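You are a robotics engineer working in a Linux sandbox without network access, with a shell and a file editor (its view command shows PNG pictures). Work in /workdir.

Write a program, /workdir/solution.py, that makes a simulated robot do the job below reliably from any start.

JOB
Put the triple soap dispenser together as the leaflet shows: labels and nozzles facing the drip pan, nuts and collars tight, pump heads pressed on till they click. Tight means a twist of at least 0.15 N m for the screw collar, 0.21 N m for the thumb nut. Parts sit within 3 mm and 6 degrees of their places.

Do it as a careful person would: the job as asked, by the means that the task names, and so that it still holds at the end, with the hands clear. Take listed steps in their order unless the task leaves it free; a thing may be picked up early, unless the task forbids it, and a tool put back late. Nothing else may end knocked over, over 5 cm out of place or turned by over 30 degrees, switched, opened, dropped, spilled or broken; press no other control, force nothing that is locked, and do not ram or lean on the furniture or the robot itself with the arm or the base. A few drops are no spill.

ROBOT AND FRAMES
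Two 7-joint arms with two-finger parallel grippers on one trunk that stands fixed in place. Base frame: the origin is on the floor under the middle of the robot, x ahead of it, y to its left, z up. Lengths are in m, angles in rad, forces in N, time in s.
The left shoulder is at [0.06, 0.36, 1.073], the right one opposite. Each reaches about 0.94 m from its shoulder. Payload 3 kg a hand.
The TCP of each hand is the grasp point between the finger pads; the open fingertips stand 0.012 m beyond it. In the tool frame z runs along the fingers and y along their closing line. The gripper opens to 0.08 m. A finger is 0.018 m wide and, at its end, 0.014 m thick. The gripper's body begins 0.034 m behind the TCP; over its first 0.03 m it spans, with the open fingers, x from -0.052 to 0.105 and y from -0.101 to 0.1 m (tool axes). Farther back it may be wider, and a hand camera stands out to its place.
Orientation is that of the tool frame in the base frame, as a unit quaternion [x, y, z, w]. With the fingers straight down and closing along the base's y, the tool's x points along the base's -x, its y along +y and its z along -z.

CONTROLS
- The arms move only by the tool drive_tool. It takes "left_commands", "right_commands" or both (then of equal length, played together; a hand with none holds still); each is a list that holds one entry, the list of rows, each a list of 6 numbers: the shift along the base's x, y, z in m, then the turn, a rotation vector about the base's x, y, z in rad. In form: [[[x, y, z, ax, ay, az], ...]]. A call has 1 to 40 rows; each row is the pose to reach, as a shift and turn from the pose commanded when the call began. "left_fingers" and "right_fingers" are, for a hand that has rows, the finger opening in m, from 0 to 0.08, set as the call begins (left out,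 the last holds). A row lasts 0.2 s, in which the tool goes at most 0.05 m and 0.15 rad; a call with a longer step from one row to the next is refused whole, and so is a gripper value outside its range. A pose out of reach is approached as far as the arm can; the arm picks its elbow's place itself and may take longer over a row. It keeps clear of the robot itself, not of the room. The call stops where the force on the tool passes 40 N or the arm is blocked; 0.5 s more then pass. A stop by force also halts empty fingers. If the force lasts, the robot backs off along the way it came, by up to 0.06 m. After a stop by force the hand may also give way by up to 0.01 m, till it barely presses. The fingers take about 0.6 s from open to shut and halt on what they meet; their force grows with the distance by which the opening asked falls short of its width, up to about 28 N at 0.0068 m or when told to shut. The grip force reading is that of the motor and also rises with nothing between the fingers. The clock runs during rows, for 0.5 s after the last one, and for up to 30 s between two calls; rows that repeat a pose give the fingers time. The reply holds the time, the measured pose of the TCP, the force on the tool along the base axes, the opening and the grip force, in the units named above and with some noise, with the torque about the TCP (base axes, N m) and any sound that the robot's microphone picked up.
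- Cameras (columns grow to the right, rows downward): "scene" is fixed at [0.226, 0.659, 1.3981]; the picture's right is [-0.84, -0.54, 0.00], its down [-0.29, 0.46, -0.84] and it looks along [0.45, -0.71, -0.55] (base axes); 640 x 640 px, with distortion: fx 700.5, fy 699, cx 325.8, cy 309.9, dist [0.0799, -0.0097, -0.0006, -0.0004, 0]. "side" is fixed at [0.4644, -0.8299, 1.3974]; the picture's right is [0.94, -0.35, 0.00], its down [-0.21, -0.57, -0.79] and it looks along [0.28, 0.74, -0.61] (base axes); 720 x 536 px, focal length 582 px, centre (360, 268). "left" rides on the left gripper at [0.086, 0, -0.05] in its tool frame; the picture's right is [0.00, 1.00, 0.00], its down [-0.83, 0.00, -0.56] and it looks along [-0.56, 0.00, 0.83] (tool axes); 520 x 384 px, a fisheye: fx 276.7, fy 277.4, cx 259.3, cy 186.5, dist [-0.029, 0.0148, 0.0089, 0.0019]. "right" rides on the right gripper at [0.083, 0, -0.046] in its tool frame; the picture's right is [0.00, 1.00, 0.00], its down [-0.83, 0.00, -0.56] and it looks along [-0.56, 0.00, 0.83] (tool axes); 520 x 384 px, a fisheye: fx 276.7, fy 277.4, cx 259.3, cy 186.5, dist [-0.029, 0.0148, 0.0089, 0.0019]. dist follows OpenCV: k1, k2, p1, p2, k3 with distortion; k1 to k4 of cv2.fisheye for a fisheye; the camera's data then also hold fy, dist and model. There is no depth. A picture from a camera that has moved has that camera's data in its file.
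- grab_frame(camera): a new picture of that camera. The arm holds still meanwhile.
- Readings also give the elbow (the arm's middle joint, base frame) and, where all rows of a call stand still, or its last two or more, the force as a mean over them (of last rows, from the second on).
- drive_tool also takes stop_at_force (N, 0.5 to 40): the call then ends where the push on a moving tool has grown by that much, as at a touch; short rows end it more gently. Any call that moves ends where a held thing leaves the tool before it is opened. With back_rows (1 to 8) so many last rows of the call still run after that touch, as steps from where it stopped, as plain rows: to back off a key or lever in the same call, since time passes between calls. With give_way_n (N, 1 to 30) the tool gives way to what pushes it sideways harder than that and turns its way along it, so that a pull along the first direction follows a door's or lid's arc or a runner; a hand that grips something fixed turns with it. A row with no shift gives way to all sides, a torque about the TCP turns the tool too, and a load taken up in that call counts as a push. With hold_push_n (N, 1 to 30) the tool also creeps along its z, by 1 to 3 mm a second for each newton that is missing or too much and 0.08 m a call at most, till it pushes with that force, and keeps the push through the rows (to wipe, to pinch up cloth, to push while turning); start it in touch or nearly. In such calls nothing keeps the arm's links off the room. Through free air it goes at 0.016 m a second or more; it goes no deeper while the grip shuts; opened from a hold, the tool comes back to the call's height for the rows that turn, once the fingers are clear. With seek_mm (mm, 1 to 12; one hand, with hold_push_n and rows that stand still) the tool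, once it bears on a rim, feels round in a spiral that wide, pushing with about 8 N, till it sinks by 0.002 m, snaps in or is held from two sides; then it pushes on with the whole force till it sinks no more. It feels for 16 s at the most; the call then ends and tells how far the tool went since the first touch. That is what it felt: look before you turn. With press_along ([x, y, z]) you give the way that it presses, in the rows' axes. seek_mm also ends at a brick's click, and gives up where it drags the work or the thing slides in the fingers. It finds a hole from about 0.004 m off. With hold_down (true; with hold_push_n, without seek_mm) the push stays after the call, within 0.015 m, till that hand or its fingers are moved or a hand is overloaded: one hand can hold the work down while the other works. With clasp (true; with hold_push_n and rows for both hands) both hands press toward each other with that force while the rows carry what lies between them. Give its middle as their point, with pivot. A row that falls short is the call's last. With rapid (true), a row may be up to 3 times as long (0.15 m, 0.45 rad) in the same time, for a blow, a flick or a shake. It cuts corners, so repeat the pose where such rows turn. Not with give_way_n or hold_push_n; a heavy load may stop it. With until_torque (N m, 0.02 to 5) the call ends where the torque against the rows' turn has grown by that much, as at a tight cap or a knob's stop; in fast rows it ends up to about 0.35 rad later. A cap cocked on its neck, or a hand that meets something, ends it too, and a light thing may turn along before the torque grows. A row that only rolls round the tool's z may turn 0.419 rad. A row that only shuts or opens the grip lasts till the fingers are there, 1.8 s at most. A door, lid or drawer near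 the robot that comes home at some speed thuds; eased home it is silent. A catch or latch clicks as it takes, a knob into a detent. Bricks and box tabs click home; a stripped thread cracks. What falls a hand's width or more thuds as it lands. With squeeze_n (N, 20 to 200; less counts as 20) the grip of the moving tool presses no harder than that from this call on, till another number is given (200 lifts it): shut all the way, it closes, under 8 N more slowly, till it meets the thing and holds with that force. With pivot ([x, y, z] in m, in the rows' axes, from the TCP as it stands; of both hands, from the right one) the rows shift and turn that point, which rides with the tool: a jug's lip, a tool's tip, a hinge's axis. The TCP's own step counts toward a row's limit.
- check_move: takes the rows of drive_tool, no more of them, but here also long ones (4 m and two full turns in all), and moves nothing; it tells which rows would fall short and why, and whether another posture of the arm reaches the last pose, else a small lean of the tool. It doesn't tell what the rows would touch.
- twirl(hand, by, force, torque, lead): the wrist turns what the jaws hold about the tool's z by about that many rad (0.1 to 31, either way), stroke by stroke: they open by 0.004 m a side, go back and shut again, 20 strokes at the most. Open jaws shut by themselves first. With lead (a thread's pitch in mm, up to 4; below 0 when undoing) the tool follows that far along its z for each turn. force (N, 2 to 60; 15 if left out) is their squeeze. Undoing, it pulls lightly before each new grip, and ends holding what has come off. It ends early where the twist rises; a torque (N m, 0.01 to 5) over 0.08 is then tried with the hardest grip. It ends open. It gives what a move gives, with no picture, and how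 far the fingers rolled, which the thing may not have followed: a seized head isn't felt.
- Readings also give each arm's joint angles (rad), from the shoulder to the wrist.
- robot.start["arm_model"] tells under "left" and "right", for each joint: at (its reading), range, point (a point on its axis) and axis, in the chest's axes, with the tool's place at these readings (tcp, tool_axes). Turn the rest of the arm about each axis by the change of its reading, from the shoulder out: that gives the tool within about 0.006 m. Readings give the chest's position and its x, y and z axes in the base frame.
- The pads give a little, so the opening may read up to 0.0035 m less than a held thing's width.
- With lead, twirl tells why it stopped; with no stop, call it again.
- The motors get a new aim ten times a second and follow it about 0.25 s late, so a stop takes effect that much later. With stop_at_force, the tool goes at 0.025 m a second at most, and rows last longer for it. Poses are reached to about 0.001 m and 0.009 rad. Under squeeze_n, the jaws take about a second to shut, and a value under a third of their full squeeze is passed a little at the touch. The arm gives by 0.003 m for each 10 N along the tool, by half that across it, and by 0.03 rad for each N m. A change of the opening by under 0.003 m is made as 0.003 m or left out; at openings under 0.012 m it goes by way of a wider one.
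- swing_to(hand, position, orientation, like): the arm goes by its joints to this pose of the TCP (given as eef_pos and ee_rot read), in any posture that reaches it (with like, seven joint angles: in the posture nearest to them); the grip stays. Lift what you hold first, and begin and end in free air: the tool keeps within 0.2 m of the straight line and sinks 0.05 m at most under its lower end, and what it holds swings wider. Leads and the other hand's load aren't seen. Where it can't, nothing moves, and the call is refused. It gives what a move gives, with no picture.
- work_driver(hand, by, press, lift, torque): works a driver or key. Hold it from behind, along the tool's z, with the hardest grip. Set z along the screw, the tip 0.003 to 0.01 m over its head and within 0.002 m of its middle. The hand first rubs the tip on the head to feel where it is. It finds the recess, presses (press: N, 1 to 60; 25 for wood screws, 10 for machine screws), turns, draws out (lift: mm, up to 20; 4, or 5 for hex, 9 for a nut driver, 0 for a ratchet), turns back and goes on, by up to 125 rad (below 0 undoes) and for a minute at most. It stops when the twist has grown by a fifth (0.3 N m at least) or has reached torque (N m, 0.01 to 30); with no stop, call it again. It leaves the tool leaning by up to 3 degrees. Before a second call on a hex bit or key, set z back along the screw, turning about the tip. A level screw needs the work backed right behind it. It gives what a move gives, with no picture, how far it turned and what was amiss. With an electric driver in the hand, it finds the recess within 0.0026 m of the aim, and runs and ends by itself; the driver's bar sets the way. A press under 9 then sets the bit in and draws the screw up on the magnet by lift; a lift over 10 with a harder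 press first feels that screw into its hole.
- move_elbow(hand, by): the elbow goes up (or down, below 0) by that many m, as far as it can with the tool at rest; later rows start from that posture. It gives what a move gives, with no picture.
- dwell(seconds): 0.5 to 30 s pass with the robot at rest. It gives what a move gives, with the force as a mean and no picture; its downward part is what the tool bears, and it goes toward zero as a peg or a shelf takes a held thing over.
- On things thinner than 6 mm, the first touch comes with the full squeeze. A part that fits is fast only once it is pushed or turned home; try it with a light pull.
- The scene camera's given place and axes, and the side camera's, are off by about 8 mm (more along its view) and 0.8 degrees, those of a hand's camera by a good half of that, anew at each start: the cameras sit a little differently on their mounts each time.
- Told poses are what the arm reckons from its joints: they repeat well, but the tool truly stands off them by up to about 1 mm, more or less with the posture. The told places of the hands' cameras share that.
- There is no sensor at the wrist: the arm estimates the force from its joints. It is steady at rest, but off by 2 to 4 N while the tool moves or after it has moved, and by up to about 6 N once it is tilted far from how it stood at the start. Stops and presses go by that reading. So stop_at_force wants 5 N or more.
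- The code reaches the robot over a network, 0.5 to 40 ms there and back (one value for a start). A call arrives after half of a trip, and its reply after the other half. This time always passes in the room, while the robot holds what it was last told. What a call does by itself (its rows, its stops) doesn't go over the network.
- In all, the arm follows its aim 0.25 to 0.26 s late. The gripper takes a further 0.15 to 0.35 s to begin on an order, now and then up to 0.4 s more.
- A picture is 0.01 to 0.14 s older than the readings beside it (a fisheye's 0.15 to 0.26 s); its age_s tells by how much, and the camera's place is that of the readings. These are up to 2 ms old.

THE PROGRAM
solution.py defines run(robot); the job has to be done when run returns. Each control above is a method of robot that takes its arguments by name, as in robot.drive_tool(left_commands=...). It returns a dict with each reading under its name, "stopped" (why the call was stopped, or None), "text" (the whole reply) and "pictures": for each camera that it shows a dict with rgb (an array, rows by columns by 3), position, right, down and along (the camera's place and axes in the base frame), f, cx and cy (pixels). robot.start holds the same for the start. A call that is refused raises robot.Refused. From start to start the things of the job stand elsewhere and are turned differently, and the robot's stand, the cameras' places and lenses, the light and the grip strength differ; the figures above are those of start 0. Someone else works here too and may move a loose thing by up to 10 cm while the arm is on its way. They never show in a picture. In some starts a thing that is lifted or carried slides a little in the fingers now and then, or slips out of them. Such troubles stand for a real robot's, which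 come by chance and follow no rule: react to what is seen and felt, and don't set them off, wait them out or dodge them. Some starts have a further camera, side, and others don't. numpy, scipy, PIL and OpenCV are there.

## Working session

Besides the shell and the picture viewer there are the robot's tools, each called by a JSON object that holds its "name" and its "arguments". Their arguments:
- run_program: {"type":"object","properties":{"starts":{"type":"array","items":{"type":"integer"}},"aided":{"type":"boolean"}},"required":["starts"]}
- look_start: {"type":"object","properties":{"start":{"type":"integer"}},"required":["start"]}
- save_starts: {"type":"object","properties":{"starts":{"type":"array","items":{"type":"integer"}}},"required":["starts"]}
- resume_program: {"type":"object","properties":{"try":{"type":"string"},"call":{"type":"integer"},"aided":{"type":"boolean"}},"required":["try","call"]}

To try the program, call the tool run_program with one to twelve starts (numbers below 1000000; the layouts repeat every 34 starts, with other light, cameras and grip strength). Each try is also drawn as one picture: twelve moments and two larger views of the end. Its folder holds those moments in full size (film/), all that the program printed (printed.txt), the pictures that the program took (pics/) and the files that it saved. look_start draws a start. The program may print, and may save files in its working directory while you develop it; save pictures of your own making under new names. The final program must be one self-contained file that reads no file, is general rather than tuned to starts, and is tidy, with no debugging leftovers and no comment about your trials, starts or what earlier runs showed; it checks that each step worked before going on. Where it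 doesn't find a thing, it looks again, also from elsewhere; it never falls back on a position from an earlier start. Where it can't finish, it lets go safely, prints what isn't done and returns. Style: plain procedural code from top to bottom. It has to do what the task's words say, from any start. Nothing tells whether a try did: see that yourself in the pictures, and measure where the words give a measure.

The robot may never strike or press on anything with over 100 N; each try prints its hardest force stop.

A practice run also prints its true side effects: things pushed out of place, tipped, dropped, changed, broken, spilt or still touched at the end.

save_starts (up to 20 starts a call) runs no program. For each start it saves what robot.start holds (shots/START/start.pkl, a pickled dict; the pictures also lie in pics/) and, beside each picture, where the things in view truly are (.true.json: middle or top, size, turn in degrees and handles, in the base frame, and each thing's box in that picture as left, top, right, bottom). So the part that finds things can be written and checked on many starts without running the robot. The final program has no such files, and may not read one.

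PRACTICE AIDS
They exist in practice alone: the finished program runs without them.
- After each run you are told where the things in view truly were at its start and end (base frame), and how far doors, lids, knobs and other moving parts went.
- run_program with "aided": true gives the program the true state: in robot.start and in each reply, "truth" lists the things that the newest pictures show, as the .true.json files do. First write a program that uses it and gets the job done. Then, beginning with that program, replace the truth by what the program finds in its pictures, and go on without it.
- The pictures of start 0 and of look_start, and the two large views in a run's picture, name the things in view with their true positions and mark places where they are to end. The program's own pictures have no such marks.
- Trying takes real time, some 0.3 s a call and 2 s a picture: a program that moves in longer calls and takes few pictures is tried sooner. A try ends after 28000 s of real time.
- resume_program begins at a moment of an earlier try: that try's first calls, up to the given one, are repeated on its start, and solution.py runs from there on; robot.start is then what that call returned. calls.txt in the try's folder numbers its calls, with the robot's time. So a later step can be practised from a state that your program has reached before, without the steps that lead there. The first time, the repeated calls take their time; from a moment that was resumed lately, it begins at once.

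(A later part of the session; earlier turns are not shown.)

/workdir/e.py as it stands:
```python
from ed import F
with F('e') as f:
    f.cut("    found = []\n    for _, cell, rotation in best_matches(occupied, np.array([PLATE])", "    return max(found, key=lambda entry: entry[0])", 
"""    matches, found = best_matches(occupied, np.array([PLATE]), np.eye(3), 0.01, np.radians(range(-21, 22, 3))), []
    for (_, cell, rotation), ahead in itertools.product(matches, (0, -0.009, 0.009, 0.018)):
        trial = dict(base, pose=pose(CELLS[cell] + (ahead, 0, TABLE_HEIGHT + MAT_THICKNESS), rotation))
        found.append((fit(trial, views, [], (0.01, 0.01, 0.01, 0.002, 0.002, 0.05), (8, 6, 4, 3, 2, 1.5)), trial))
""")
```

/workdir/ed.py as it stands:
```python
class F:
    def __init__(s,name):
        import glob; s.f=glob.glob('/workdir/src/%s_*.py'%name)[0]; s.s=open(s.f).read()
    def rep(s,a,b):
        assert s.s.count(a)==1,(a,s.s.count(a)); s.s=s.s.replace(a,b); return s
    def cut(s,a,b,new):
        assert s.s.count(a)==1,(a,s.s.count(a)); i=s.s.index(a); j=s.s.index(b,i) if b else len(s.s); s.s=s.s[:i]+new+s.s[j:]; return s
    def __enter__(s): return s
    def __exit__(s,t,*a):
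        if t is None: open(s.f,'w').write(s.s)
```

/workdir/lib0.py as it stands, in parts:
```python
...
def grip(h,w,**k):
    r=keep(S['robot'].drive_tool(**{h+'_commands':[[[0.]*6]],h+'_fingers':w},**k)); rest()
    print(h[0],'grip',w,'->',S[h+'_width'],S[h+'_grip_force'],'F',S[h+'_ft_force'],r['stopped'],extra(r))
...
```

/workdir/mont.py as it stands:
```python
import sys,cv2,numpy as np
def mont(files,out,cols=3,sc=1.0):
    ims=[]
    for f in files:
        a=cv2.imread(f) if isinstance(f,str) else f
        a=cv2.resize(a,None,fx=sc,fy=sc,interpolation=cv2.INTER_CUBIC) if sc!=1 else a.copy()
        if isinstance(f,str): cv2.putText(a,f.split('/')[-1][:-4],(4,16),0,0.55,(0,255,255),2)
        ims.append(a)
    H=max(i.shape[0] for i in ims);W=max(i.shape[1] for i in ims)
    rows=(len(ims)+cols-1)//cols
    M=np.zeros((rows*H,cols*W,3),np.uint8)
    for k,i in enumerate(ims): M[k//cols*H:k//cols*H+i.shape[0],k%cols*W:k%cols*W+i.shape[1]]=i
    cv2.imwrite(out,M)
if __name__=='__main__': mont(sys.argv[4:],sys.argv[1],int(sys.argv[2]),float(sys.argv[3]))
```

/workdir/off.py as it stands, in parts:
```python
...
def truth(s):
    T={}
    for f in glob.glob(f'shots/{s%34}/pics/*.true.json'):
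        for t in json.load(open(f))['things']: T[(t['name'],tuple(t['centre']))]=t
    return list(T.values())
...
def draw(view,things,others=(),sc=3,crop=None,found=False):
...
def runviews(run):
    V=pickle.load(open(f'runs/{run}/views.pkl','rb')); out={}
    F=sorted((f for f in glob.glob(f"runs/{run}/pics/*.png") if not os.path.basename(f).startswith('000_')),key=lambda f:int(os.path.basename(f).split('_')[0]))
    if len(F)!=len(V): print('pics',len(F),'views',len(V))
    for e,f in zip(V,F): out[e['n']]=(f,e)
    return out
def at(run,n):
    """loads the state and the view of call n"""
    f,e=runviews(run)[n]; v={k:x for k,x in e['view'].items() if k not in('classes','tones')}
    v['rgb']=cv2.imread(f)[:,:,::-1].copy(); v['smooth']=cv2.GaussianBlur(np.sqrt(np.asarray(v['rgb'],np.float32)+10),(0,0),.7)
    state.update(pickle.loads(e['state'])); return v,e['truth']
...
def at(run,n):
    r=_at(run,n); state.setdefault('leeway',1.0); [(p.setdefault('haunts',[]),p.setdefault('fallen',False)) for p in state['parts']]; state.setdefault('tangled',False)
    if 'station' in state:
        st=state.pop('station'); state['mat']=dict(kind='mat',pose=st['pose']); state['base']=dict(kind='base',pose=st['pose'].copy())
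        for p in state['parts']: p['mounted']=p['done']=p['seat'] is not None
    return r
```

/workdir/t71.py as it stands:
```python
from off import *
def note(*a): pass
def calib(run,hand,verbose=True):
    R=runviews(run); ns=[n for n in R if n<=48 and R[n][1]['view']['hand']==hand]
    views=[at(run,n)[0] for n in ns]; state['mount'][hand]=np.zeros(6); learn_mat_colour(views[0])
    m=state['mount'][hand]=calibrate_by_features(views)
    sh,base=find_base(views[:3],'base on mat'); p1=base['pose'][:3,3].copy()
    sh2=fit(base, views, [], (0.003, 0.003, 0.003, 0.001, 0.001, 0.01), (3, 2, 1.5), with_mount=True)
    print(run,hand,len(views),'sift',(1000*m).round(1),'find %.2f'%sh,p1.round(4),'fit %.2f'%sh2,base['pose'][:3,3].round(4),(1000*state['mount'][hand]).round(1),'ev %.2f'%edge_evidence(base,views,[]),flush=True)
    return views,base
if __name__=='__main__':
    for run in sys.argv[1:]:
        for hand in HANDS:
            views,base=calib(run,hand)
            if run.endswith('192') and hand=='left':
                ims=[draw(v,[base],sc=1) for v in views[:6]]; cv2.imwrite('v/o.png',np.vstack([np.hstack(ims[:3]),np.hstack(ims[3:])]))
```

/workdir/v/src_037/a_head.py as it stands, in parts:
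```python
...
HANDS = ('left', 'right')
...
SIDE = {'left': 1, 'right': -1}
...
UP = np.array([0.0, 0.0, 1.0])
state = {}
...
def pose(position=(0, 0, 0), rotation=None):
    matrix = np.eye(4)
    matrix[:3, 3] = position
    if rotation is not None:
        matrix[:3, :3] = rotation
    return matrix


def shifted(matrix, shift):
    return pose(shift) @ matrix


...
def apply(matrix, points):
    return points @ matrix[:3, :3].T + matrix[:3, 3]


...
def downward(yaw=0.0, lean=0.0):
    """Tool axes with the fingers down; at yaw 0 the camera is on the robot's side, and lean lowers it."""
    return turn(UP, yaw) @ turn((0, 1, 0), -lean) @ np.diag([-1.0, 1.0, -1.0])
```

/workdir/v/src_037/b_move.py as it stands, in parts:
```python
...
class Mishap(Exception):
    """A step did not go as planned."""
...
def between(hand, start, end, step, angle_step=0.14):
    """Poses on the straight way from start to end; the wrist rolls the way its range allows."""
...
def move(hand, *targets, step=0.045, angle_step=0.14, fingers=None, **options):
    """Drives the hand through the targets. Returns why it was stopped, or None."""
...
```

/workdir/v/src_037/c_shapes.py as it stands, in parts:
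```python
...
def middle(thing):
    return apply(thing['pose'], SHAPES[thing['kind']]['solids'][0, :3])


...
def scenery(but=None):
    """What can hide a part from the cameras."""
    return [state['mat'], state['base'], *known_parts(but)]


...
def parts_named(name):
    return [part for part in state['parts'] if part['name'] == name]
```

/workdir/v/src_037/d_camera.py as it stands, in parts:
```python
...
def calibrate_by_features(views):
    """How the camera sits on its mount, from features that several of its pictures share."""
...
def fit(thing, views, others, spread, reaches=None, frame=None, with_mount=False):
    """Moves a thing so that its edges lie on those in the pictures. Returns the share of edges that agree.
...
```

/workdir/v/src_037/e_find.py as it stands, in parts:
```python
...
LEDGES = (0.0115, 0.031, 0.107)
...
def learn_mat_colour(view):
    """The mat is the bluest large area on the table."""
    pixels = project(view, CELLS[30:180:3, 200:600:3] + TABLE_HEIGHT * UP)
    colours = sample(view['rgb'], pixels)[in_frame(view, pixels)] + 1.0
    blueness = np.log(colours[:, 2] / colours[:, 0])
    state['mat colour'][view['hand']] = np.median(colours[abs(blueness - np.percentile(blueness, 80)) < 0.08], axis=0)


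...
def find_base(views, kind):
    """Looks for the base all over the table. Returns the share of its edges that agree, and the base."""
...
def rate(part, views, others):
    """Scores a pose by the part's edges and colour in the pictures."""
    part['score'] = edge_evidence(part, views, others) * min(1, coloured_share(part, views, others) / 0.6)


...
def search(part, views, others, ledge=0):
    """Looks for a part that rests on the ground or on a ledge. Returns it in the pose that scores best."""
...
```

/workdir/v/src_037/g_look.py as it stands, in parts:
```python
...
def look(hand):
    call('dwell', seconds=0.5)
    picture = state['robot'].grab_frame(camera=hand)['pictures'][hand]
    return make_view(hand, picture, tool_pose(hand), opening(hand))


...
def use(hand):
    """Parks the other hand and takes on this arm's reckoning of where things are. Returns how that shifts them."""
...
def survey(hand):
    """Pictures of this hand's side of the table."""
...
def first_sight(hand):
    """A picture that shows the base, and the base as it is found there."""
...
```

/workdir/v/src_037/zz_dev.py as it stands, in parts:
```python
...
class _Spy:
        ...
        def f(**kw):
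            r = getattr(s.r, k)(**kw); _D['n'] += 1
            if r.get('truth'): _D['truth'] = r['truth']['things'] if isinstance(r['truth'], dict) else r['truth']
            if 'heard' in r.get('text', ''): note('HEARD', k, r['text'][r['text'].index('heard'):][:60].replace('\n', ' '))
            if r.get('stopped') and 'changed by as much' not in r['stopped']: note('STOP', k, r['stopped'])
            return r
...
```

```bash
cd /workdir; cat >> e.py <<'EOF'
with F('g') as f:
    f.cut("def first_sight(hand):", "    place = pose(base['pose'][:3, 3], levelling", 
'''def calibrate(hand):
    """Finds the base and how this hand's camera sits on its mount. Returns the base and the pictures taken."""
    for y in (0.1, -0.1, 0.25):
        move(hand, pose((0.55, y * SIDE[hand], 1.08), downward()), fingers=0.08)
        views = [look(hand)]
        learn_mat_colour(views[0])
        share, base = find_base(views, 'base on mat')
        note('first', share, base['pose'][:3, 3])  # DEV
        if share > 0.3:
            if hand == HANDS[0]:
                state['mat']['pose'] = state['base']['pose'] = base['pose']
            views += survey(hand)
            state['mount'][hand] = calibrate_by_features(views)
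            _, base = find_base(views[:3], 'base on mat')
            if fit(base, views, [], (0.003, 0.003, 0.003, 0.001, 0.001, 0.01), (3, 2, 1.5), with_mount=True) > 0.45:
                return base, views
    raise Mishap('the base is nowhere to be seen')


def get_bearings(hand):
    """Finds the base and the parts on this hand's side."""
    use(hand)
    base, views = calibrate(hand)
''')
with F('h') as f:
    f.rep("move(hand, tool, angle_step=0.3, fingers=grip['open'])", "move(hand, tool, fingers=grip['open'])")
    f.rep("move(hand, shifted(start, -sunk * UP), angle_step=0.4)", "move(hand, shifted(start, -sunk * UP))")
with F('b') as f:
    f.rep("def move(hand, *targets, step=0.045, angle_step=0.14, fingers=None, **options):", "def move(hand, *targets, step=0.045, fingers=None, **options):")
    f.rep("between(hand, start, end, step, angle_step)\n    if fingers", "between(hand, start, end, step)\n    if fingers")
EOF
PYTHONPATH=. python e.py; grep -n "angle_step" src/*; grep -n "found pan\|MISHAP" runs/037_start200/log.txt | head -20
(python t71.py $(cd runs; ls -d 037_* 031_*) > v/a.txt &  python t71.py $(cd runs; ls -d 036_* 032_*) > v/b.txt; wait); cat v/a.txt v/b.txt | sed -e 's/sift \[[^]]*\]//' | cut -c1-170
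```

```text
src/b_move.py:63:def between(hand, start, end, step, angle_step=0.14):
src/b_move.py:69:    count = int(max(1, np.ceil(gap(start, end)[0] / step), np.ceil(np.hypot(roll, np.linalg.norm(tilt)) / angle_step)))
7:23 t29 found pan 0.47 
33:126 t244 MISHAP the pan is not where it was
34:143 t266 found pan 0.35 
35:143 t266 found pan 0.40 
40:154 t285 MISHAP the fingers did not close on the pan
41:171 t306 found pan 0.39 
42:171 t306 MISHAP there is no way to move the pan
43:188 t347 found pan 0.41 
48:198 t370 MISHAP the fingers did not close on the pan
49:215 t391 found pan 0.36 
50:215 t391 MISHAP there is no way to move the pan
51:232 t422 found pan 0.56 
031_start70 left 7  find 0.81 [ 0.7653 -0.0006  0.7463] fit 0.79 [ 0.7654 -0.0008  0.7462] [  1.6   1.3   5.9 -11.3   6.7   3.8] ev 0.50
031_start70 right 7  find 0.75 [0.765  0.0002 0.7439] fit 0.75 [0.7648 0.0001 0.7439] [ 2.8 -6.5 -0.3  2.6 -2.   6.6] ev 0.48
031_start71 left 7  find 0.80 [ 0.765  -0.1992  0.7481] fit 0.76 [ 0.7652 -0.1991  0.7481] [ 4.3 -2.2  2.7 -3.6 -4.4 -2.2] ev 0.48
031_start71 right 7  find 0.76 [ 0.7651 -0.1983  0.7519] fit 0.76 [ 0.7649 -0.1984  0.7519] [  3.9  -1.3 -13.2   4.3   3.9   2. ] ev 0.50
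031_start72 left 7  find 0.80 [0.7637 0.0501 0.7484] fit 0.78 [0.7635 0.0499 0.7485] [ -3.1   2.7  -0.4   2.8 -10.9  -6.8] ev 0.48
031_start72 right 7  find 0.73 [0.7645 0.0511 0.7476] fit 0.75 [0.7646 0.0509 0.7477] [-3.3  0.4 -1.2  1.5  0.3  4.9] ev 0.48
031_start75 left 7  find 0.81 [ 0.7649 -0.0991  0.7488] fit 0.80 [ 0.7649 -0.0993  0.7488] [-0.5 -3.4  4.4  7.1 -6.5 -5.8] ev 0.51
031_start75 right 7  find 0.74 [ 0.7647 -0.0992  0.746 ] fit 0.74 [ 0.7643 -0.0993  0.7462] [ 5.3  1.3  3.8  0.4 -0.4 -4.2] ev 0.49
031_start78 left 7  find 0.80 [ 0.765  -0.0013  0.7457] fit 0.79 [ 0.7649 -0.0011  0.7457] [-0.1 -3.9  5.8 -4.4 -7.2  3.7] ev 0.52
031_start78 right 7  find 0.75 [0.7651 0.0001 0.7519] fit 0.76 [ 0.765  -0.0001  0.752 ] [ 3.3  3.7 -4.2 -9.2  2.7 -5.8] ev 0.49
031_start81 left 7  find 0.79 [0.7649 0.0009 0.746 ] fit 0.78 [0.765  0.0009 0.746 ] [ 1.2  0.6  2.6 -4.5 -1.9 -2.1] ev 0.51
031_start81 right 7  find 0.71 [0.7653 0.0018 0.7521] fit 0.69 [0.7655 0.0016 0.752 ] [-1.  -1.4 -3.3  8.3 -2.1 -3.6] ev 0.48
031_start84 left 7  find 0.72 [0.7655 0.1006 0.7501] fit 0.72 [0.7654 0.1005 0.7501] [ 0.5  1.3 -2.8 -0.4  1.   4.3] ev 0.50
031_start84 right 7  find 0.73 [0.7661 0.1008 0.7508] fit 0.73 [0.766  0.1004 0.7507] [ 1.9  0.8  6.5 -6.2  5.6  2.4] ev 0.48
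031_start93 left 7  find 0.78 [0.7648 0.0003 0.7475] fit 0.74 [0.7649 0.0003 0.7476] [ 0.4  2.9  1.5 -1.8  3.9  1.4] ev 0.49
031_start93 right 7  find 0.72 [0.765  0.0008 0.7479] fit 0.72 [0.7648 0.0006 0.748 ] [  1.6   4.1   6.5   0.8   3.6 -11.5] ev 0.49
037_start177 left 7  find 0.79 [ 0.7654 -0.0991  0.7456] fit 0.78 [ 0.7656 -0.0994  0.7456] [ 2.  -0.3  1.9  1.7 -9.5 -9.3] ev 0.48
037_start177 right 7  find 0.70 [ 0.7637 -0.098   0.7408] fit 0.66 [ 0.7635 -0.0983  0.741 ] [ 1.1  0.4 -1.4  2.8  6.8 -5.8] ev 0.50
037_start178 left 7  find 0.73 [ 0.7653 -0.1     0.7461] fit 0.69 [ 0.7653 -0.0998  0.7461] [ 3.   3.   4.5 -1.5  8.6 -0.1] ev 0.50
037_start178 right 7  find 0.74 [ 0.7651 -0.0979  0.746 ] fit 0.74 [ 0.7651 -0.0983  0.746 ] [ 0.5 -4.6  7.3 -0.5 -9.7  5.7] ev 0.46
037_start180 left 7  find 0.77 [0.7663 0.0001 0.7493] fit 0.75 [0.7662 0.0001 0.7493] [-0.5 -2.6 -9.  -4.1  0.5 -1.8] ev 0.52
037_start180 right 7  find 0.68 [ 0.7662 -0.0011  0.7494] fit 0.65 [ 0.7664 -0.0012  0.7494] [ 0.1  2.1 -4.7 -8.2  2.3 -2.5] ev 0.49
037_start187 left 7  find 0.80 [ 0.7648 -0.0006  0.7464] fit 0.78 [ 0.7648 -0.0006  0.7464] [-0.7 -0.4 13.3  0.3 -2.3 -7.1] ev 0.51
037_start187 right 7  find 0.71 [0.7641 0.0004 0.7512] fit 0.73 [0.7639 0.0003 0.7511] [-1.3 -2.8 -4.9 -1.8 10.3  1.8] ev 0.49
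037_start190 left 7  find 0.80 [ 0.7663 -0.101   0.7469] fit 0.77 [ 0.7662 -0.1009  0.7469] [ 2.3  0.7 15.  -0.7  3.5 -5.1] ev 0.47
037_start190 right 7  find 0.70 [ 0.7651 -0.0973  0.7426] fit 0.66 [ 0.7648 -0.0981  0.7427] [-4.3 -2.6  2.2 -6.5 -2.7 -3.7] ev 0.47
037_start191 left 7  find 0.79 [ 0.7661 -0.1005  0.748 ] fit 0.78 [ 0.7661 -0.1006  0.7479] [ 3.6 -0.8  1.7 -2.3 -5.5  0.8] ev 0.51
037_start191 right 7  find 0.73 [ 0.7651 -0.0999  0.749 ] fit 0.71 [ 0.7651 -0.0999  0.7487] [ 5.2 -2.8 -9.  -4.6  7.   2.9] ev 0.50
037_start192 left 7  find 0.68 [ 0.7672 -0.0007  0.7562] fit 0.66 [ 0.7674 -0.0004  0.7561] [-4.8  1.8 -5.5 -1.6  4.7  5.8] ev 0.47
037_start192 right 7  find 0.74 [0.7646 0.0003 0.7462] fit 0.74 [0.7646 0.     0.7462] [ 2.4 -0.  14.6  1.3  6.2 -2.2] ev 0.50
037_start195 left 7  find 0.79 [0.7655 0.0019 0.7488] fit 0.76 [0.7655 0.0017 0.7489] [ 0.2  2.3 -7.1 -3.9 13.2 -7.6] ev 0.49
037_start195 right 7  find 0.72 [0.7656 0.0005 0.7486] fit 0.70 [0.7655 0.0002 0.7486] [ -1.3  -4.1 -11.4   1.6   1.6 -10.4] ev 0.50
037_start196 left 7  find 0.81 [ 0.7651 -0.0005  0.7457] fit 0.79 [ 0.765  -0.0006  0.7457] [-2.7 -5.6 -3.3 -3.8  3.  -7.5] ev 0.51
037_start196 right 7  find 0.74 [ 0.7651 -0.      0.7505] fit 0.74 [ 0.7652 -0.0003  0.7504] [-1.4 -0.8 -4.6  2.9 -1.7 -1.1] ev 0.48
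037_start199 left 7  find 0.80 [0.765 0.049 0.744] fit 0.79 [0.765  0.0493 0.7439] [  5.2  -1.1 -13.1  -7.3  -7.    8.1] ev 0.51
037_start199 right 7  find 0.74 [0.7647 0.0499 0.746 ] fit 0.74 [0.7648 0.05   0.746 ] [ 0.2 -1.4 -5.1  2.3  4.6 -0.3] ev 0.49
037_start200 left 7  find 0.83 [ 0.7642 -0.0999  0.7493] fit 0.81 [ 0.7642 -0.1     0.7493] [ 3.5 -1.7  2.6 -4.4 10.2  8.5] ev 0.50
037_start200 right 7  find 0.77 [ 0.7641 -0.0992  0.7512] fit 0.77 [ 0.764  -0.0993  0.7513] [ -2.1   0.8  -0.9   4.7 -13.8   1.5] ev 0.49
037_start202 left 7  find 0.76 [0.7646 0.0003 0.7453] fit 0.73 [0.7646 0.0003 0.7454] [  1.7  -2.7  -3.9 -15.4   5.5  -1.4] ev 0.50
037_start202 right 7  find 0.66 [0.7649 0.0005 0.7488] fit 0.66 [0.7648 0.0004 0.7489] [-3.6 -0.1 -5.9  3.2  5.1  2.3] ev 0.49
032_start102 left 7  find 0.79 [ 0.7653 -0.0994  0.7504] fit 0.78 [ 0.7655 -0.0996  0.7503] [-0.4  0.6  1.   2.3 -0.5 -2.5] ev 0.47
032_start102 right 7  find 0.72 [ 0.7655 -0.0984  0.7483] fit 0.72 [ 0.7655 -0.0989  0.7481] [  0.5   0.5  10.7  -5.2   1.1 -10. ] ev 0.48
032_start105 left 7  find 0.81 [ 0.7647 -0.2013  0.7491] fit 0.79 [ 0.7647 -0.2011  0.749 ] [ 1.3  0.8 -1.  -4.  -1.1  2.9] ev 0.50
032_start105 right 7  find 0.74 [ 0.7648 -0.2001  0.7498] fit 0.75 [ 0.7648 -0.2001  0.7497] [ 0.3  2.8  2.   0.7  1.1 -1.3] ev 0.48
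032_start107 left 7  find 0.79 [0.7659 0.     0.7496] fit 0.79 [0.7659 0.     0.7496] [ 0.   1.7 -9.2  3.1  8.6 -0.2] ev 0.49
032_start107 right 7  find 0.77 [ 0.7649 -0.0013  0.7501] fit 0.76 [ 0.765  -0.0012  0.7499] [ 0.   1.7 -0.1  5.8 -1.6  2.8] ev 0.48
032_start108 left 7  find 0.80 [0.7653 0.0006 0.7466] fit 0.79 [0.7653 0.0006 0.7465] [  2.3  -7.1   4.   -4.2  -3.8 -10.6] ev 0.52
032_start108 right 7  find 0.77 [0.7653 0.0009 0.7517] fit 0.76 [0.7651 0.0008 0.7517] [ 5.7 -1.6  1.6  5.5 -4.6  3.5] ev 0.47
032_start111 left 7  find 0.77 [0.7645 0.0001 0.7437] fit 0.75 [ 0.7645 -0.      0.7437] [ 3.  -4.6  7.5 -0.4  5.5 -5.6] ev 0.51
032_start111 right 7  find 0.79 [ 0.7654 -0.0006  0.7516] fit 0.77 [ 0.7654 -0.0006  0.7516] [-3.8  2.5  0.5 -3.5  2.1  3.2] ev 0.49
032_start120 left 7  find 0.76 [ 0.765  -0.0001  0.7479] fit 0.76 [ 0.7652 -0.0002  0.7478] [ 2.7  0.4  7.1 -2.7  3.9  1.4] ev 0.51
032_start120 right 7  find 0.75 [0.7655 0.0005 0.7517] fit 0.73 [0.7657 0.0004 0.7516] [-1.8 -2.   1.1  5.1 -3.4  6.3] ev 0.47
032_start121 left 7  find 0.78 [0.7662 0.0504 0.7465] fit 0.76 [0.7662 0.0506 0.7464] [ 1.  -5.  11.5 -2.5 -6.3 -1.6] ev 0.49
032_start121 right 7  find 0.76 [0.7655 0.0493 0.7482] fit 0.75 [0.7655 0.0494 0.7482] [-0.3  0.2 -2.3  2.   7.3 -2.3] ev 0.49
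032_start125 left 7  find 0.76 [ 0.7658 -0.0006  0.7451] fit 0.74 [ 0.766  -0.0004  0.7451] [-1.2  2.6  2.2 -0.5  3.   1.5] ev 0.51
032_start125 right 7  find 0.75 [ 0.7645 -0.0004  0.7541] fit 0.76 [ 0.7644 -0.0003  0.7541] [-2.5  0.3 -8.6  5.9 12.7 -5. ] ev 0.47
032_start129 left 7  find 0.76 [ 0.7651 -0.0001  0.748 ] fit 0.73 [0.7653 0.0001 0.748 ] [-1.2 -3.2  0.4  2.9  0.2 -3.1] ev 0.50
032_start129 right 7  find 0.63 [ 0.7654 -0.001   0.7509] fit 0.67 [ 0.7657 -0.0008  0.7508] [-1.  -0.6  4.  -1.9 -7.8 -0.3] ev 0.47
032_start130 left 7  find 0.75 [0.7642 0.0002 0.7496] fit 0.73 [0.7642 0.0001 0.7497] [-1.6  3.5 -8.2 -3.3  6.2  3.7] ev 0.49
032_start130 right 7  find 0.70 [0.7653 0.0008 0.7482] fit 0.70 [0.7653 0.0005 0.7482] [ 0.5 -3.7  6.8  3.1  0.3  2.8] ev 0.48
032_start132 left 7  find 0.79 [ 0.7657 -0.0998  0.7482] fit 0.79 [ 0.7657 -0.0997  0.7482] [-0.6 -0.3  3.  -7.6 -5.1 -1.4] ev 0.50
032_start132 right 7  find 0.70 [ 0.7664 -0.1006  0.7487] fit 0.69 [ 0.7664 -0.1008  0.7486] [-3.9  3.2  2.4 -0.3  2.2  0.9] ev 0.49
032_start133 left 7  find 0.79 [ 0.7659 -0.05    0.7485] fit 0.76 [ 0.7659 -0.0499  0.7484] [ 1.1  8.3  0.7 -0.7 -5.5  2.4] ev 0.50
032_start133 right 7  find 0.74 [ 0.7655 -0.0497  0.7495] fit 0.74 [ 0.7655 -0.0499  0.7494] [-3.2  2.1 10.9 -7.1 -1.3 -0.7] ev 0.49
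036_start136 left 7  find 0.80 [ 0.7655 -0.0998  0.7504] fit 0.77 [ 0.7654 -0.0998  0.7504] [-4.   1.7 -1.1 -8.2 -0.4 -3.4] ev 0.48
036_start136 right 7  find 0.67 [ 0.7649 -0.0998  0.7461] fit 0.66 [ 0.7648 -0.1     0.7462] [ 0.7 -3.   4.  -7.7  1.8  0.4] ev 0.49
036_start137 left 7  find 0.75 [0.7663 0.0004 0.7474] fit 0.72 [0.7664 0.0006 0.7474] [ 5.  -6.3  3.3 -9.4  9.4 -1.5] ev 0.52
036_start137 right 7  find 0.76 [ 0.765  -0.      0.7496] fit 0.74 [ 0.7649 -0.0001  0.7497] [-0.2 -3.8 -4.6  3.3  5.9 -1.7] ev 0.49
036_start138 left 7  find 0.76 [0.765  0.0011 0.7484] fit 0.76 [0.7652 0.0011 0.7484] [-0.1  1.4 -6.2 -1.4 -2.2 -2.6] ev 0.51
036_start138 right 7  find 0.75 [0.7654 0.001  0.7483] fit 0.74 [0.7655 0.0006 0.7483] [ 2.   0.4 -9.9  1.3 -3.1 -2.1] ev 0.48
036_start139 left 7  find 0.73 [ 0.7661 -0.1988  0.7485] fit 0.74 [ 0.7661 -0.1992  0.7483] [ 4.9 -5.7 -4.7 -2.8  0.6 -4.6] ev 0.48
036_start139 right 7  find 0.77 [ 0.7638 -0.1998  0.7476] fit 0.78 [ 0.7638 -0.1999  0.7476] [-0.9 -0.7  1.4 -6.4 -9.4 -4.5] ev 0.49
036_start140 left 7  find 0.77 [0.766  0.0512 0.7507] fit 0.77 [0.7661 0.0513 0.7506] [-3.5 -0.9 -2.5  2.7  3.8 -4. ] ev 0.49
036_start140 right 7  find 0.71 [0.7652 0.0494 0.7506] fit 0.74 [0.7651 0.0495 0.7505] [ 5.7 -2.2 -1.3  1.  -5.6 -4. ] ev 0.48
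036_start141 left 7  find 0.80 [0.7654 0.0012 0.7457] fit 0.78 [0.7657 0.001  0.7456] [ 0.6 -5.8  2.2 -2.9 -0.1 -2.6] ev 0.49
036_start141 right 7  find 0.74 [0.7651 0.0011 0.7452] fit 0.73 [0.7649 0.0009 0.7453] [-1.   0.1  3.9  5.  -3.  -9.1] ev 0.47
036_start142 left 7  find 0.80 [ 0.7652 -0.0008  0.7477] fit 0.78 [ 0.7652 -0.0008  0.7478] [-0.7 -0.4  1.7 -4.8  1.2 -1. ] ev 0.52
036_start142 right 7  find 0.75 [0.7645 0.0004 0.7467] fit 0.74 [0.7643 0.0003 0.7467] [  0.5  -0.7  -5.  -11.4  11.3   0.7] ev 0.49
036_start147 left 7  find 0.78 [ 0.7647 -0.0498  0.7487] fit 0.77 [ 0.7646 -0.0497  0.7487] [ 1.7 -2.5 -0.3 -8.5 -7.5 -1. ] ev 0.48
036_start147 right 7  find 0.70 [ 0.7647 -0.0492  0.7516] fit 0.70 [ 0.7647 -0.0495  0.7516] [ 0.5 -4.3 -2.7 -2.6  6.8 -4.7] ev 0.49
036_start152 left 7  find 0.74 [0.7667 0.1006 0.747 ] fit 0.71 [0.767  0.1006 0.7469] [-1.1 -0.4 11.1 -2.1  1.6  0.3] ev 0.49
036_start152 right 7  find 0.69 [0.7661 0.099  0.7511] fit 0.65 [0.7661 0.0987 0.7511] [ 2.2 -2.3  3.2 -4.7  4.6  1. ] ev 0.47
036_start153 left 7  find 0.78 [ 0.7643 -0.0001  0.7485] fit 0.78 [ 0.7644 -0.0001  0.7485] [ 0.5 -0.9  5.9  1.5  3.1 -2.9] ev 0.51
036_start153 right 7  find 0.73 [0.765  0.0008 0.7491] fit 0.74 [0.765  0.0006 0.749 ] [ 0.5 -0.7  1.5 -6.9  5.5  1.7] ev 0.48
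```

```bash
cd /workdir; sed -n 28,58p runs/037_start200/log.txt | cut -c1-200; cat > t73.py <<'EOF'
from off import *
run='037_start200'
R=runviews(run); ns=sorted(R)
for n in ns:
    if 120<n<260:
        v,_=at(run,n); p=parts_named('pan')[0]
        print(n,v['hand'],v['tool'][:3,3].round(3),p['lost'],apply(np.linalg.inv(state['mat']['pose']),middle(p)).round(3),'yaw %.0f tilt %.0f'%(np.degrees(np.arctan2(p['pose'][1,0],p['pose'][0,0])),np.degrees(np.arccos(min(1,p['pose'][2,2])))))
EOF
python t73.py
```

```text
104 t195 held pan 0.44 [-0.002 0.735 -0.421] [-0.122 0.261 -0.195]  0.0022
106 t198 lowered pan 4.25 True [0.0000 -0.0000]
108 t216 sought pan [-1.4 -0.5 2.0]
126 t244 base 0.58 [0.157 0.037 -0.003] -0.03576 [0.764 -0.099 0.749]
126 t244 confirm pan 0.30 0.82 0.27 [-0.737 -0.246 0.726] 
126 t244 MISHAP the pan is not where it was
143 t266 found pan 0.35 
143 t266 found pan 0.40 
143 t266 PLAN pan right 0.08599 seat [0.076 -0.041 -0.996 0.501 0.195 0.758] [0.000 0.000 -1.000 0.679 -0.099 0.780] 0.0023
148 t277 confirm pan 0.39 0.31 0.22 [6.2 -0.1 0.0] 
152 t282 confirm pan 0.38 0.41 0.26 [-4.8 0.1 -0.3] 
154 t285 gripped pan 0 0.0023 31.50 [-1.7 2.3 -0.7]
154 t285 MISHAP the fingers did not close on the pan
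171 t306 found pan 0.39 
171 t306 MISHAP there is no way to move the pan
188 t347 found pan 0.41 
188 t347 PLAN pan right 0.16 seat [-0.152 0.049 -0.987 0.501 0.059 0.768] [0.000 0.000 -1.000 0.679 -0.099 0.780] 0.0023
193 t363 confirm pan 0.22 0.43 0.10 [3.1 0.6 0.4] 
197 t368 confirm pan 0.21 0.42 0.12 [0.423 -0.024 0.043] 
198 t370 gripped pan 0 0.0023 30.70 [0.3 -1.3 0.8]
198 t370 MISHAP the fingers did not close on the pan
215 t391 found pan 0.36 
215 t391 MISHAP there is no way to move the pan
232 t422 found pan 0.56 
232 t422 PLAN pan right 0.0001086 seat [-0.000 0.000 -1.000 0.676 -0.037 0.782] [0.000 0.000 -1.000 0.679 -0.099 0.780] 0.0023
237 t446 confirm pan 0.60 1.00 0.54 [1.1 0.4 -0.0] 
241 t450 confirm pan 0.49 1.00 0.44 [-0.195 -0.204 0.016] 
242 t453 gripped pan 0.0022 0.0023 42.10 [1.4 0.3 1.6]
248 t457 held pan 0.76 [0.2 0.5 -2.6] [-0.2 -2.8 0.3]  0.0022
250 t460 lowered pan 2.14 True [-0.0000 0.0000]
251 t460 STOP drive_tool stopped in row 3 (right hand): it sank and bears again, or is held from two sides; the commanded pose is now the measured one
121 right [ 0.765 -0.099  0.895] False [-0.062  0.     0.021] yaw 0 tilt 0
126 right [ 0.715 -0.15   0.895] False [-0.062  0.     0.021] yaw 0 tilt 0
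132 right [ 0.762 -0.099  0.91 ] True [-0.062  0.     0.021] yaw 0 tilt 0
138 right [ 0.752 -0.1    0.911] True [-0.062  0.     0.021] yaw 0 tilt 0
143 right [ 0.702 -0.15   0.91 ] True [-0.062  0.     0.021] yaw 0 tilt 0
148 right [0.497 0.198 0.817] False [-0.238  0.296  0.001] yaw 4 tilt 5
152 right [0.507 0.197 0.758] False [-0.232  0.296  0.001] yaw -1 tilt 5
160 right [0.586 0.196 0.911] True [-0.237  0.296  0.   ] yaw -2 tilt 5
166 right [0.577 0.196 0.91 ] True [-0.237  0.296  0.   ] yaw -2 tilt 5
171 right [0.527 0.147 0.91 ] True [-0.237  0.296  0.   ] yaw -2 tilt 5
177 right [ 0.748 -0.069  0.91 ] True [ 0.036 -0.     0.046] yaw -1 tilt 27
183 right [ 0.757 -0.074  0.91 ] True [ 0.036 -0.     0.046] yaw -1 tilt 27
188 right [ 0.775 -0.143  0.91 ] True [ 0.036 -0.     0.046] yaw -1 tilt 27
193 right [0.51  0.056 0.827] False [-0.241  0.158  0.006] yaw -4 tilt 9
197 right [0.504 0.059 0.768] False [-0.238  0.158  0.006] yaw -1 tilt 9
204 right [0.578 0.089 0.91 ] True [-0.237  0.158  0.006] yaw -1 tilt 9
210 right [0.57  0.084 0.91 ] True [-0.237  0.158  0.006] yaw -1 tilt 9
215 right [0.551 0.015 0.91 ] True [-0.237  0.158  0.006] yaw -1 tilt 9
221 right [ 0.818 -0.136  0.91 ] True [ 0.128 -0.003  0.01 ] yaw -6 tilt 8
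226 right [ 0.823 -0.157  0.91 ] True [ 0.128 -0.003  0.01 ] yaw -6 tilt 8
232 right [ 0.8   -0.084  0.91 ] True [ 0.128 -0.003  0.01 ] yaw -6 tilt 8
237 right [ 0.676 -0.037  0.842] False [-0.064  0.063  0.023] yaw 1 tilt 0
241 right [ 0.677 -0.036  0.782] False [-0.063  0.063  0.023] yaw 0 tilt 0
248 right [ 0.678 -0.099  0.812] False [-0.063  0.063  0.023] yaw 0 tilt 0
259 right [ 0.774 -0.099  0.896] False [-0.062  0.     0.021] yaw 0 tilt 0
```

```bash
cd /workdir; for k in pan grate bar; do echo $k; cat runs/02[6-9]_*/log.txt runs/03*_*/log.txt | grep "found $k" | awk '{print $5}' | sort -n | uniq -c | awk '{printf "%s:%s ",$2,$1}'; echo; done; python - <<'EOF'
from off import *
m=[]
for s in range(34):
    for t in truth(s):
        if 'centre' in t: m.append((round(t['centre'][0]-.765,3),t['name'],s))
print(sorted(m)[:12])
EOF
```

```text
pan
0.05881:1 0.05981:1 0.06043:1 0.06795:1 0.0755:1 0.07908:1 0.08214:1 0.10:1 0.11:1 0.13:1 0.14:2 0.19:1 0.28:1 0.35:2 0.36:2 0.37:1 0.39:1 0.40:1 0.41:1 0.42:4 0.43:3 0.44:8 0.45:14 0.46:16 0.47:26 0.48:19 0.49:7 0.50:5 0.51:1 0.52:3 0.53:3 0.54:4 0.55:2 0.56:4 0.59:1 0.60:1 0.61:4 0.62:2 0.63:1 0.65:1 0.72:2 0.73:1 0.77:2 
grate
0.04457:1 0.06014:1 0.06351:1 0.06399:1 0.06437:1 0.07745:1 0.11:1 0.12:2 0.14:1 0.41:2 0.43:2 0.45:5 0.46:11 0.47:20 0.48:21 0.49:15 0.50:7 0.51:3 0.52:1 0.54:1 0.56:1 0.61:1 0.62:1 0.64:2 0.65:2 0.66:3 0.67:2 0.68:1 0.69:2 0.70:2 0.71:2 0.73:2 0.74:5 0.75:2 0.76:2 0.77:6 0.79:1 0.80:3 0.82:1 0.87:1 0.88:1 0.91:1 
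bar
0.08243:1 0.67:2 0.68:2 0.69:2 0.70:11 0.71:13 0.72:11 0.73:19 0.74:21 0.75:14 0.76:10 0.77:4 0.78:5 0.79:4 0.80:4 0.81:3 0.83:5 0.84:3 0.85:3 0.86:1 0.87:2 1.07:1 1.17:1 1.18:1 1.19:2 1.22:1 
[(-0.215, 'drip pan', 16), (-0.211, 'drip pan', 4), (-0.209, 'drip pan', 14), (-0.207, 'drip pan', 25), (-0.201, 'drip pan', 8), (-0.2, 'drip pan', 32), (-0.197, 'drip pan', 13), (-0.195, 'drip pan', 28), (-0.185, 'drip pan', 2), (-0.16, 'drip grate', 0), (-0.16, 'drip grate', 1), (-0.16, 'drip grate', 2)]
```

```bash
cd /workdir; cat > e.py <<'EOF'
from ed import F
with F('e') as f:
    f.rep("""    rate(part, views, others)
    part['score'] /= 1 + ((off_ground + buried) / 0.004) ** 2
""", """    overhanging = max(0, -0.228 - apply(np.linalg.inv(state['mat']['pose']), middle(part))[0])
    rate(part, views, others)
    part['score'] /= 1 + ((off_ground + buried + overhanging) / 0.004) ** 2
""")
EOF
PYTHONPATH=. python e.py; cat > t74.py <<'EOF'
from off import *
def note(*a): pass
run='037_start200'
for ns in ((132,138,143),(160,166,171),(177,183,188),(204,210,215)):
    views=[at(run,n)[0] for n in ns]; p=parts_named('pan')[0]
    for fallen in (False,True):
        p['fallen']=fallen
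        for ledge in (0,*LEDGES)[:1+3*fallen]:
            t0=time.time(); f=search(p,views,scenery(),ledge)
            print(ns,fallen,ledge,'%.2f'%f['score'],apply(np.linalg.inv(state['mat']['pose']),middle(f)).round(3),'tilt %.0f'%np.degrees(np.arccos(min(1,f['pose'][2,2]))),'%.1f s'%(time.time()-t0),flush=True)
EOF
python t74.py
```

```text
(132, 138, 143) False 0 0.26 [-0.231  0.294  0.005] tilt 7 2.2 s
(132, 138, 143) True 0 0.22 [-0.23   0.308  0.003] tilt 10 2.2 s
(132, 138, 143) True 0.0115 0.62 [-0.063  0.066  0.025] tilt 0 3.4 s
(132, 138, 143) True 0.031 0.31 [-0.063 -0.042  0.022] tilt 0 18.3 s
(132, 138, 143) True 0.107 0.03 [-0.093 -0.193  0.111] tilt 29 6.2 s
(160, 166, 171) False 0 0.00 [-0.269  0.42  -0.   ] tilt 0 17.7 s
(160, 166, 171) True 0 0.00 [-0.269  0.421 -0.001] tilt 0 18.6 s
(160, 166, 171) True 0.0115 0.28 [-0.07   0.051  0.016] tilt 0 3.6 s
(160, 166, 171) True 0.031 0.38 [ 0.036 -0.     0.046] tilt 27 0.8 s
(160, 166, 171) True 0.107 0.00 [ 0.056 -0.255  0.107] tilt 21 4.2 s
(177, 183, 188) False 0 0.30 [-0.227 -0.165  0.009] tilt 6 5.9 s
(177, 183, 188) True 0 0.38 [-0.225  0.154  0.013] tilt 0 6.1 s
(177, 183, 188) True 0.0115 0.48 [-0.063  0.07   0.025] tilt 0 7.2 s
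(177, 183, 188) True 0.031 0.22 [-0.062 -0.042  0.02 ] tilt 0 17.1 s
(177, 183, 188) True 0.107 0.16 [-0.007 -0.256  0.106] tilt 34 4.9 s
(204, 210, 215) False 0 0.45 [ 0.122 -0.02   0.013] tilt 9 1.4 s
(204, 210, 215) True 0 0.52 [ 0.129 -0.001  0.008] tilt 5 7.5 s
(204, 210, 215) True 0.0115 0.42 [-0.065  0.065  0.021] tilt 0 5.9 s
(204, 210, 215) True 0.031 0.50 [0.033 0.    0.045] tilt 31 1.2 s
(204, 210, 215) True 0.107 0.17 [-0.153 -0.204  0.11 ] tilt 44 2.6 s
```

```bash
cd /workdir; cat > e.py <<'EOF'
from ed import F
with F('g') as f:
    f.rep("""            for ledge in LEDGES * part['fallen']:
                if found['score'] < 0.35:
""", """            for ledge in LEDGES * (part['fallen'] or part['mounted'] and part['kind'] in ('pan', 'grate')):
                if found['score'] < (0.42 if part['kind'] == 'pan' else 0.35):
""")
EOF
PYTHONPATH=. python e.py; for s in 187 190 192; do echo == $s; grep -n -B6 -A3 "fingers met" runs/037_start$s/log.txt | cut -c1-220; done
```

```text
== 187
20-55 t107 touch right -0.001603 [0.702 0.000 0.775]
21-64 t131 touch left 0.002282 [0.703 -0.001 0.770]
22-66 t133 touch left 0.002182 [0.703 -0.001 0.770]
23-83 t155 base 0.75 [0.118 0.098 0.002] -0.17 [0.765 -0.001 0.749]
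24-83 t155 PLAN pan left 0.05705 seat [0.000 -0.000 -1.000 0.581 0.099 0.768] [0.000 0.000 -1.000 0.679 -0.001 0.780] 0.0023
25-88 t165 confirm pan 0.82 0.99 0.69 [0.753 -0.283 -0.418] 
26:90 t169 MISHAP the fingers met something on their way to the pan
27-107 t190 base 0.75 [-0.0389 0.0009 -0.0009] -0.011 [0.765 -0.001 0.749]
28-123 t212 found conditioner 0.58 
29-140 t253 found pan 0.35 
== 190
251-800 t1715 press True 5.89
252-817 t1735 base 0.72 [0.295 -0.114 -0.016] 0.03229 [0.762 -0.097 0.749]
253-817 t1735 confirm head 0.60 0.93 0.46 [-0.510 0.315 -0.120] 
254-817 t1735 home head True -0.12
255-817 t1735 PLAN head right 0.73 seat [0.033 0.098 -0.995 0.720 -0.389 0.766] [0.000 0.000 -1.000 0.742 -0.097 0.919] 0.0628
256-822 t1746 confirm head 0.76 0.75 0.55 [-0.259 -0.395 -0.238] 
257:824 t1749 MISHAP the fingers met something on their way to the head
258-841 t1770 base 0.63 [-0.292 0.356 -0.012] -0.002015 [0.762 -0.097 0.749]
259-857 t1790 found head 0.50 
260-857 t1790 found head 0.86 
== 192
30-102 t187 STOP drive_tool stopped in row 3 (left hand): it sank and bears again, or is held from two sides; the commanded pose is now the measured one
31-102 t196 sought pan [1.2 -0.9 1.9]
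32-120 t223 base 0.56 [-0.188 -0.078 0.004] -0.02203 [0.767 -0.000 0.750]
33-120 t223 confirm pan 0.46 0.81 0.48 [1.4 -0.8 -0.8] 
34-120 t223 PLAN grate left 0.37 seat [0.000 -0.001 -1.000 0.593 -0.116 0.788] [0.000 -0.000 -1.000 0.707 -0.001 0.793] 0.0052
35-125 t232 confirm grate 0.44 0.57 0.24 [5.7 0.4 0.3] 
36:127 t235 MISHAP the fingers met something on their way to the grate
37-144 t256 base 0.58 [0.292 0.106 0.007] 0.01972 [0.768 -0.000 0.750]
38-160 t276 found grate 0.47 
39-160 t276 PLAN grate left 1.75 spare [0.001 -0.209 -0.978 0.607 -0.115 0.788] [0.000 -0.208 -0.978 0.603 0.044 0.778] 0.0052
```

```bash
cd /workdir; sed -n 26,36p runs/037_start187/log.txt | cut -c1-220; cat > t75.py <<'EOF'
from off import *
for run,lo,hi,name in (('037_start187',84,150,'pan'),('037_start190',818,880,'head')):
    R=runviews(run); ns=sorted(R); ims=[]
    for n in ns:
        if lo<n<hi:
            v,_=at(run,n)
            ps=[p for p in parts_named(name) if not p['done']]
            print(n,v['hand'],v['tool'][:3,3].round(3),[(p['lost'],middle(p).round(3)) for p in ps])
            ims.append(draw(v,ps[:1],sc=1))
    cv2.imwrite('v/o_%s.png'%name,np.vstack([np.hstack(ims[:3]),np.hstack(ims[3:6])]))
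EOF
python t75.py; python - <<'EOF'
import cv2,numpy as np
cv2.imwrite('/workdir/v/o.png',np.vstack([cv2.imread('/workdir/v/o_pan.png'),cv2.imread('/workdir/v/o_head.png')]))
EOF
```

```text
90 t169 MISHAP the fingers met something on their way to the pan
107 t190 base 0.75 [-0.0389 0.0009 -0.0009] -0.011 [0.765 -0.001 0.749]
123 t212 found conditioner 0.58 
140 t253 found pan 0.35 
140 t253 found pan 0.54 
140 t253 PLAN pan right 6.576e-05 seat [0.000 0.000 -1.000 0.607 0.081 0.768] [0.000 0.000 -1.000 0.679 -0.001 0.780] 0.0023
148 t271 confirm pan 0.79 0.99 0.70 [0.564 0.266 -0.033] 
152 t276 confirm pan 0.61 1.00 0.62 [0.044 0.138 -0.001] 
153 t278 gripped pan 0.002 0.0023 44.40 [-0.3 -1.3 1.8]
159 t283 held pan 0.66 [0.313 0.607 0.192] [-0.226 0.096 -0.065]  0.002
161 t286 lowered pan -0.14 True [0.0000 -0.0000]
88 left [0.581 0.098 0.829] [(False, array([0.604, 0.099, 0.758]))]
96 left [ 0.675 -0.     0.919] [(True, array([0.605, 0.098, 0.758]))]
102 left [ 0.685 -0.     0.919] [(True, array([0.605, 0.098, 0.758]))]
107 left [0.735 0.05  0.919] [(True, array([0.605, 0.098, 0.758]))]
112 left [0.634 0.164 0.91 ] [(True, array([0.605, 0.098, 0.758]))]
117 left [0.608 0.18  0.91 ] [(True, array([0.605, 0.098, 0.758]))]
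123 left [0.677 0.198 0.91 ] [(True, array([0.605, 0.098, 0.758]))]
129 left [0.665 0.098 0.91 ] [(True, array([0.605, 0.098, 0.758]))]
135 left [0.655 0.098 0.91 ] [(True, array([0.605, 0.098, 0.758]))]
140 left [0.605 0.149 0.91 ] [(True, array([0.605, 0.098, 0.758]))]
148 right [0.606 0.082 0.829] [(False, array([0.63 , 0.082, 0.759]))]
822 right [ 0.718 -0.395  0.827] [(False, array([ 0.65 , -0.388,  0.756])), (False, array([ 0.741, -0.388,  0.757]))]
830 right [ 0.673 -0.098  0.919] [(True, array([ 0.65 , -0.388,  0.756])), (True, array([ 0.74 , -0.389,  0.757]))]
836 right [ 0.683 -0.098  0.919] [(True, array([ 0.65 , -0.388,  0.756])), (True, array([ 0.74 , -0.389,  0.757]))]
841 right [ 0.733 -0.148  0.92 ] [(True, array([ 0.65 , -0.388,  0.756])), (True, array([ 0.74 , -0.389,  0.757]))]
846 right [ 0.702 -0.418  0.91 ] [(True, array([ 0.65 , -0.388,  0.756])), (True, array([ 0.74 , -0.389,  0.757]))]
852 right [ 0.693 -0.413  0.91 ] [(True, array([ 0.65 , -0.388,  0.756])), (True, array([ 0.74 , -0.389,  0.757]))]
857 right [ 0.625 -0.431  0.911] [(True, array([ 0.65 , -0.388,  0.756])), (True, array([ 0.74 , -0.389,  0.757]))]
862 right [ 0.63  -0.403  0.826] [(False, array([ 0.65 , -0.389,  0.758])), (False, array([ 0.741, -0.389,  0.758]))]
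866 right [ 0.63  -0.391  0.767] [(False, array([ 0.65 , -0.39 ,  0.757])), (False, array([ 0.741, -0.389,  0.758]))]
873 right [ 0.742 -0.098  0.952] [(False, array([ 0.65 , -0.389,  0.758])), (False, array([ 0.741, -0.389,  0.758]))]
879 right [ 0.743 -0.11   0.978] [(False, array([ 0.762, -0.096,  0.909])), (False, array([ 0.741, -0.389,  0.758]))]
```

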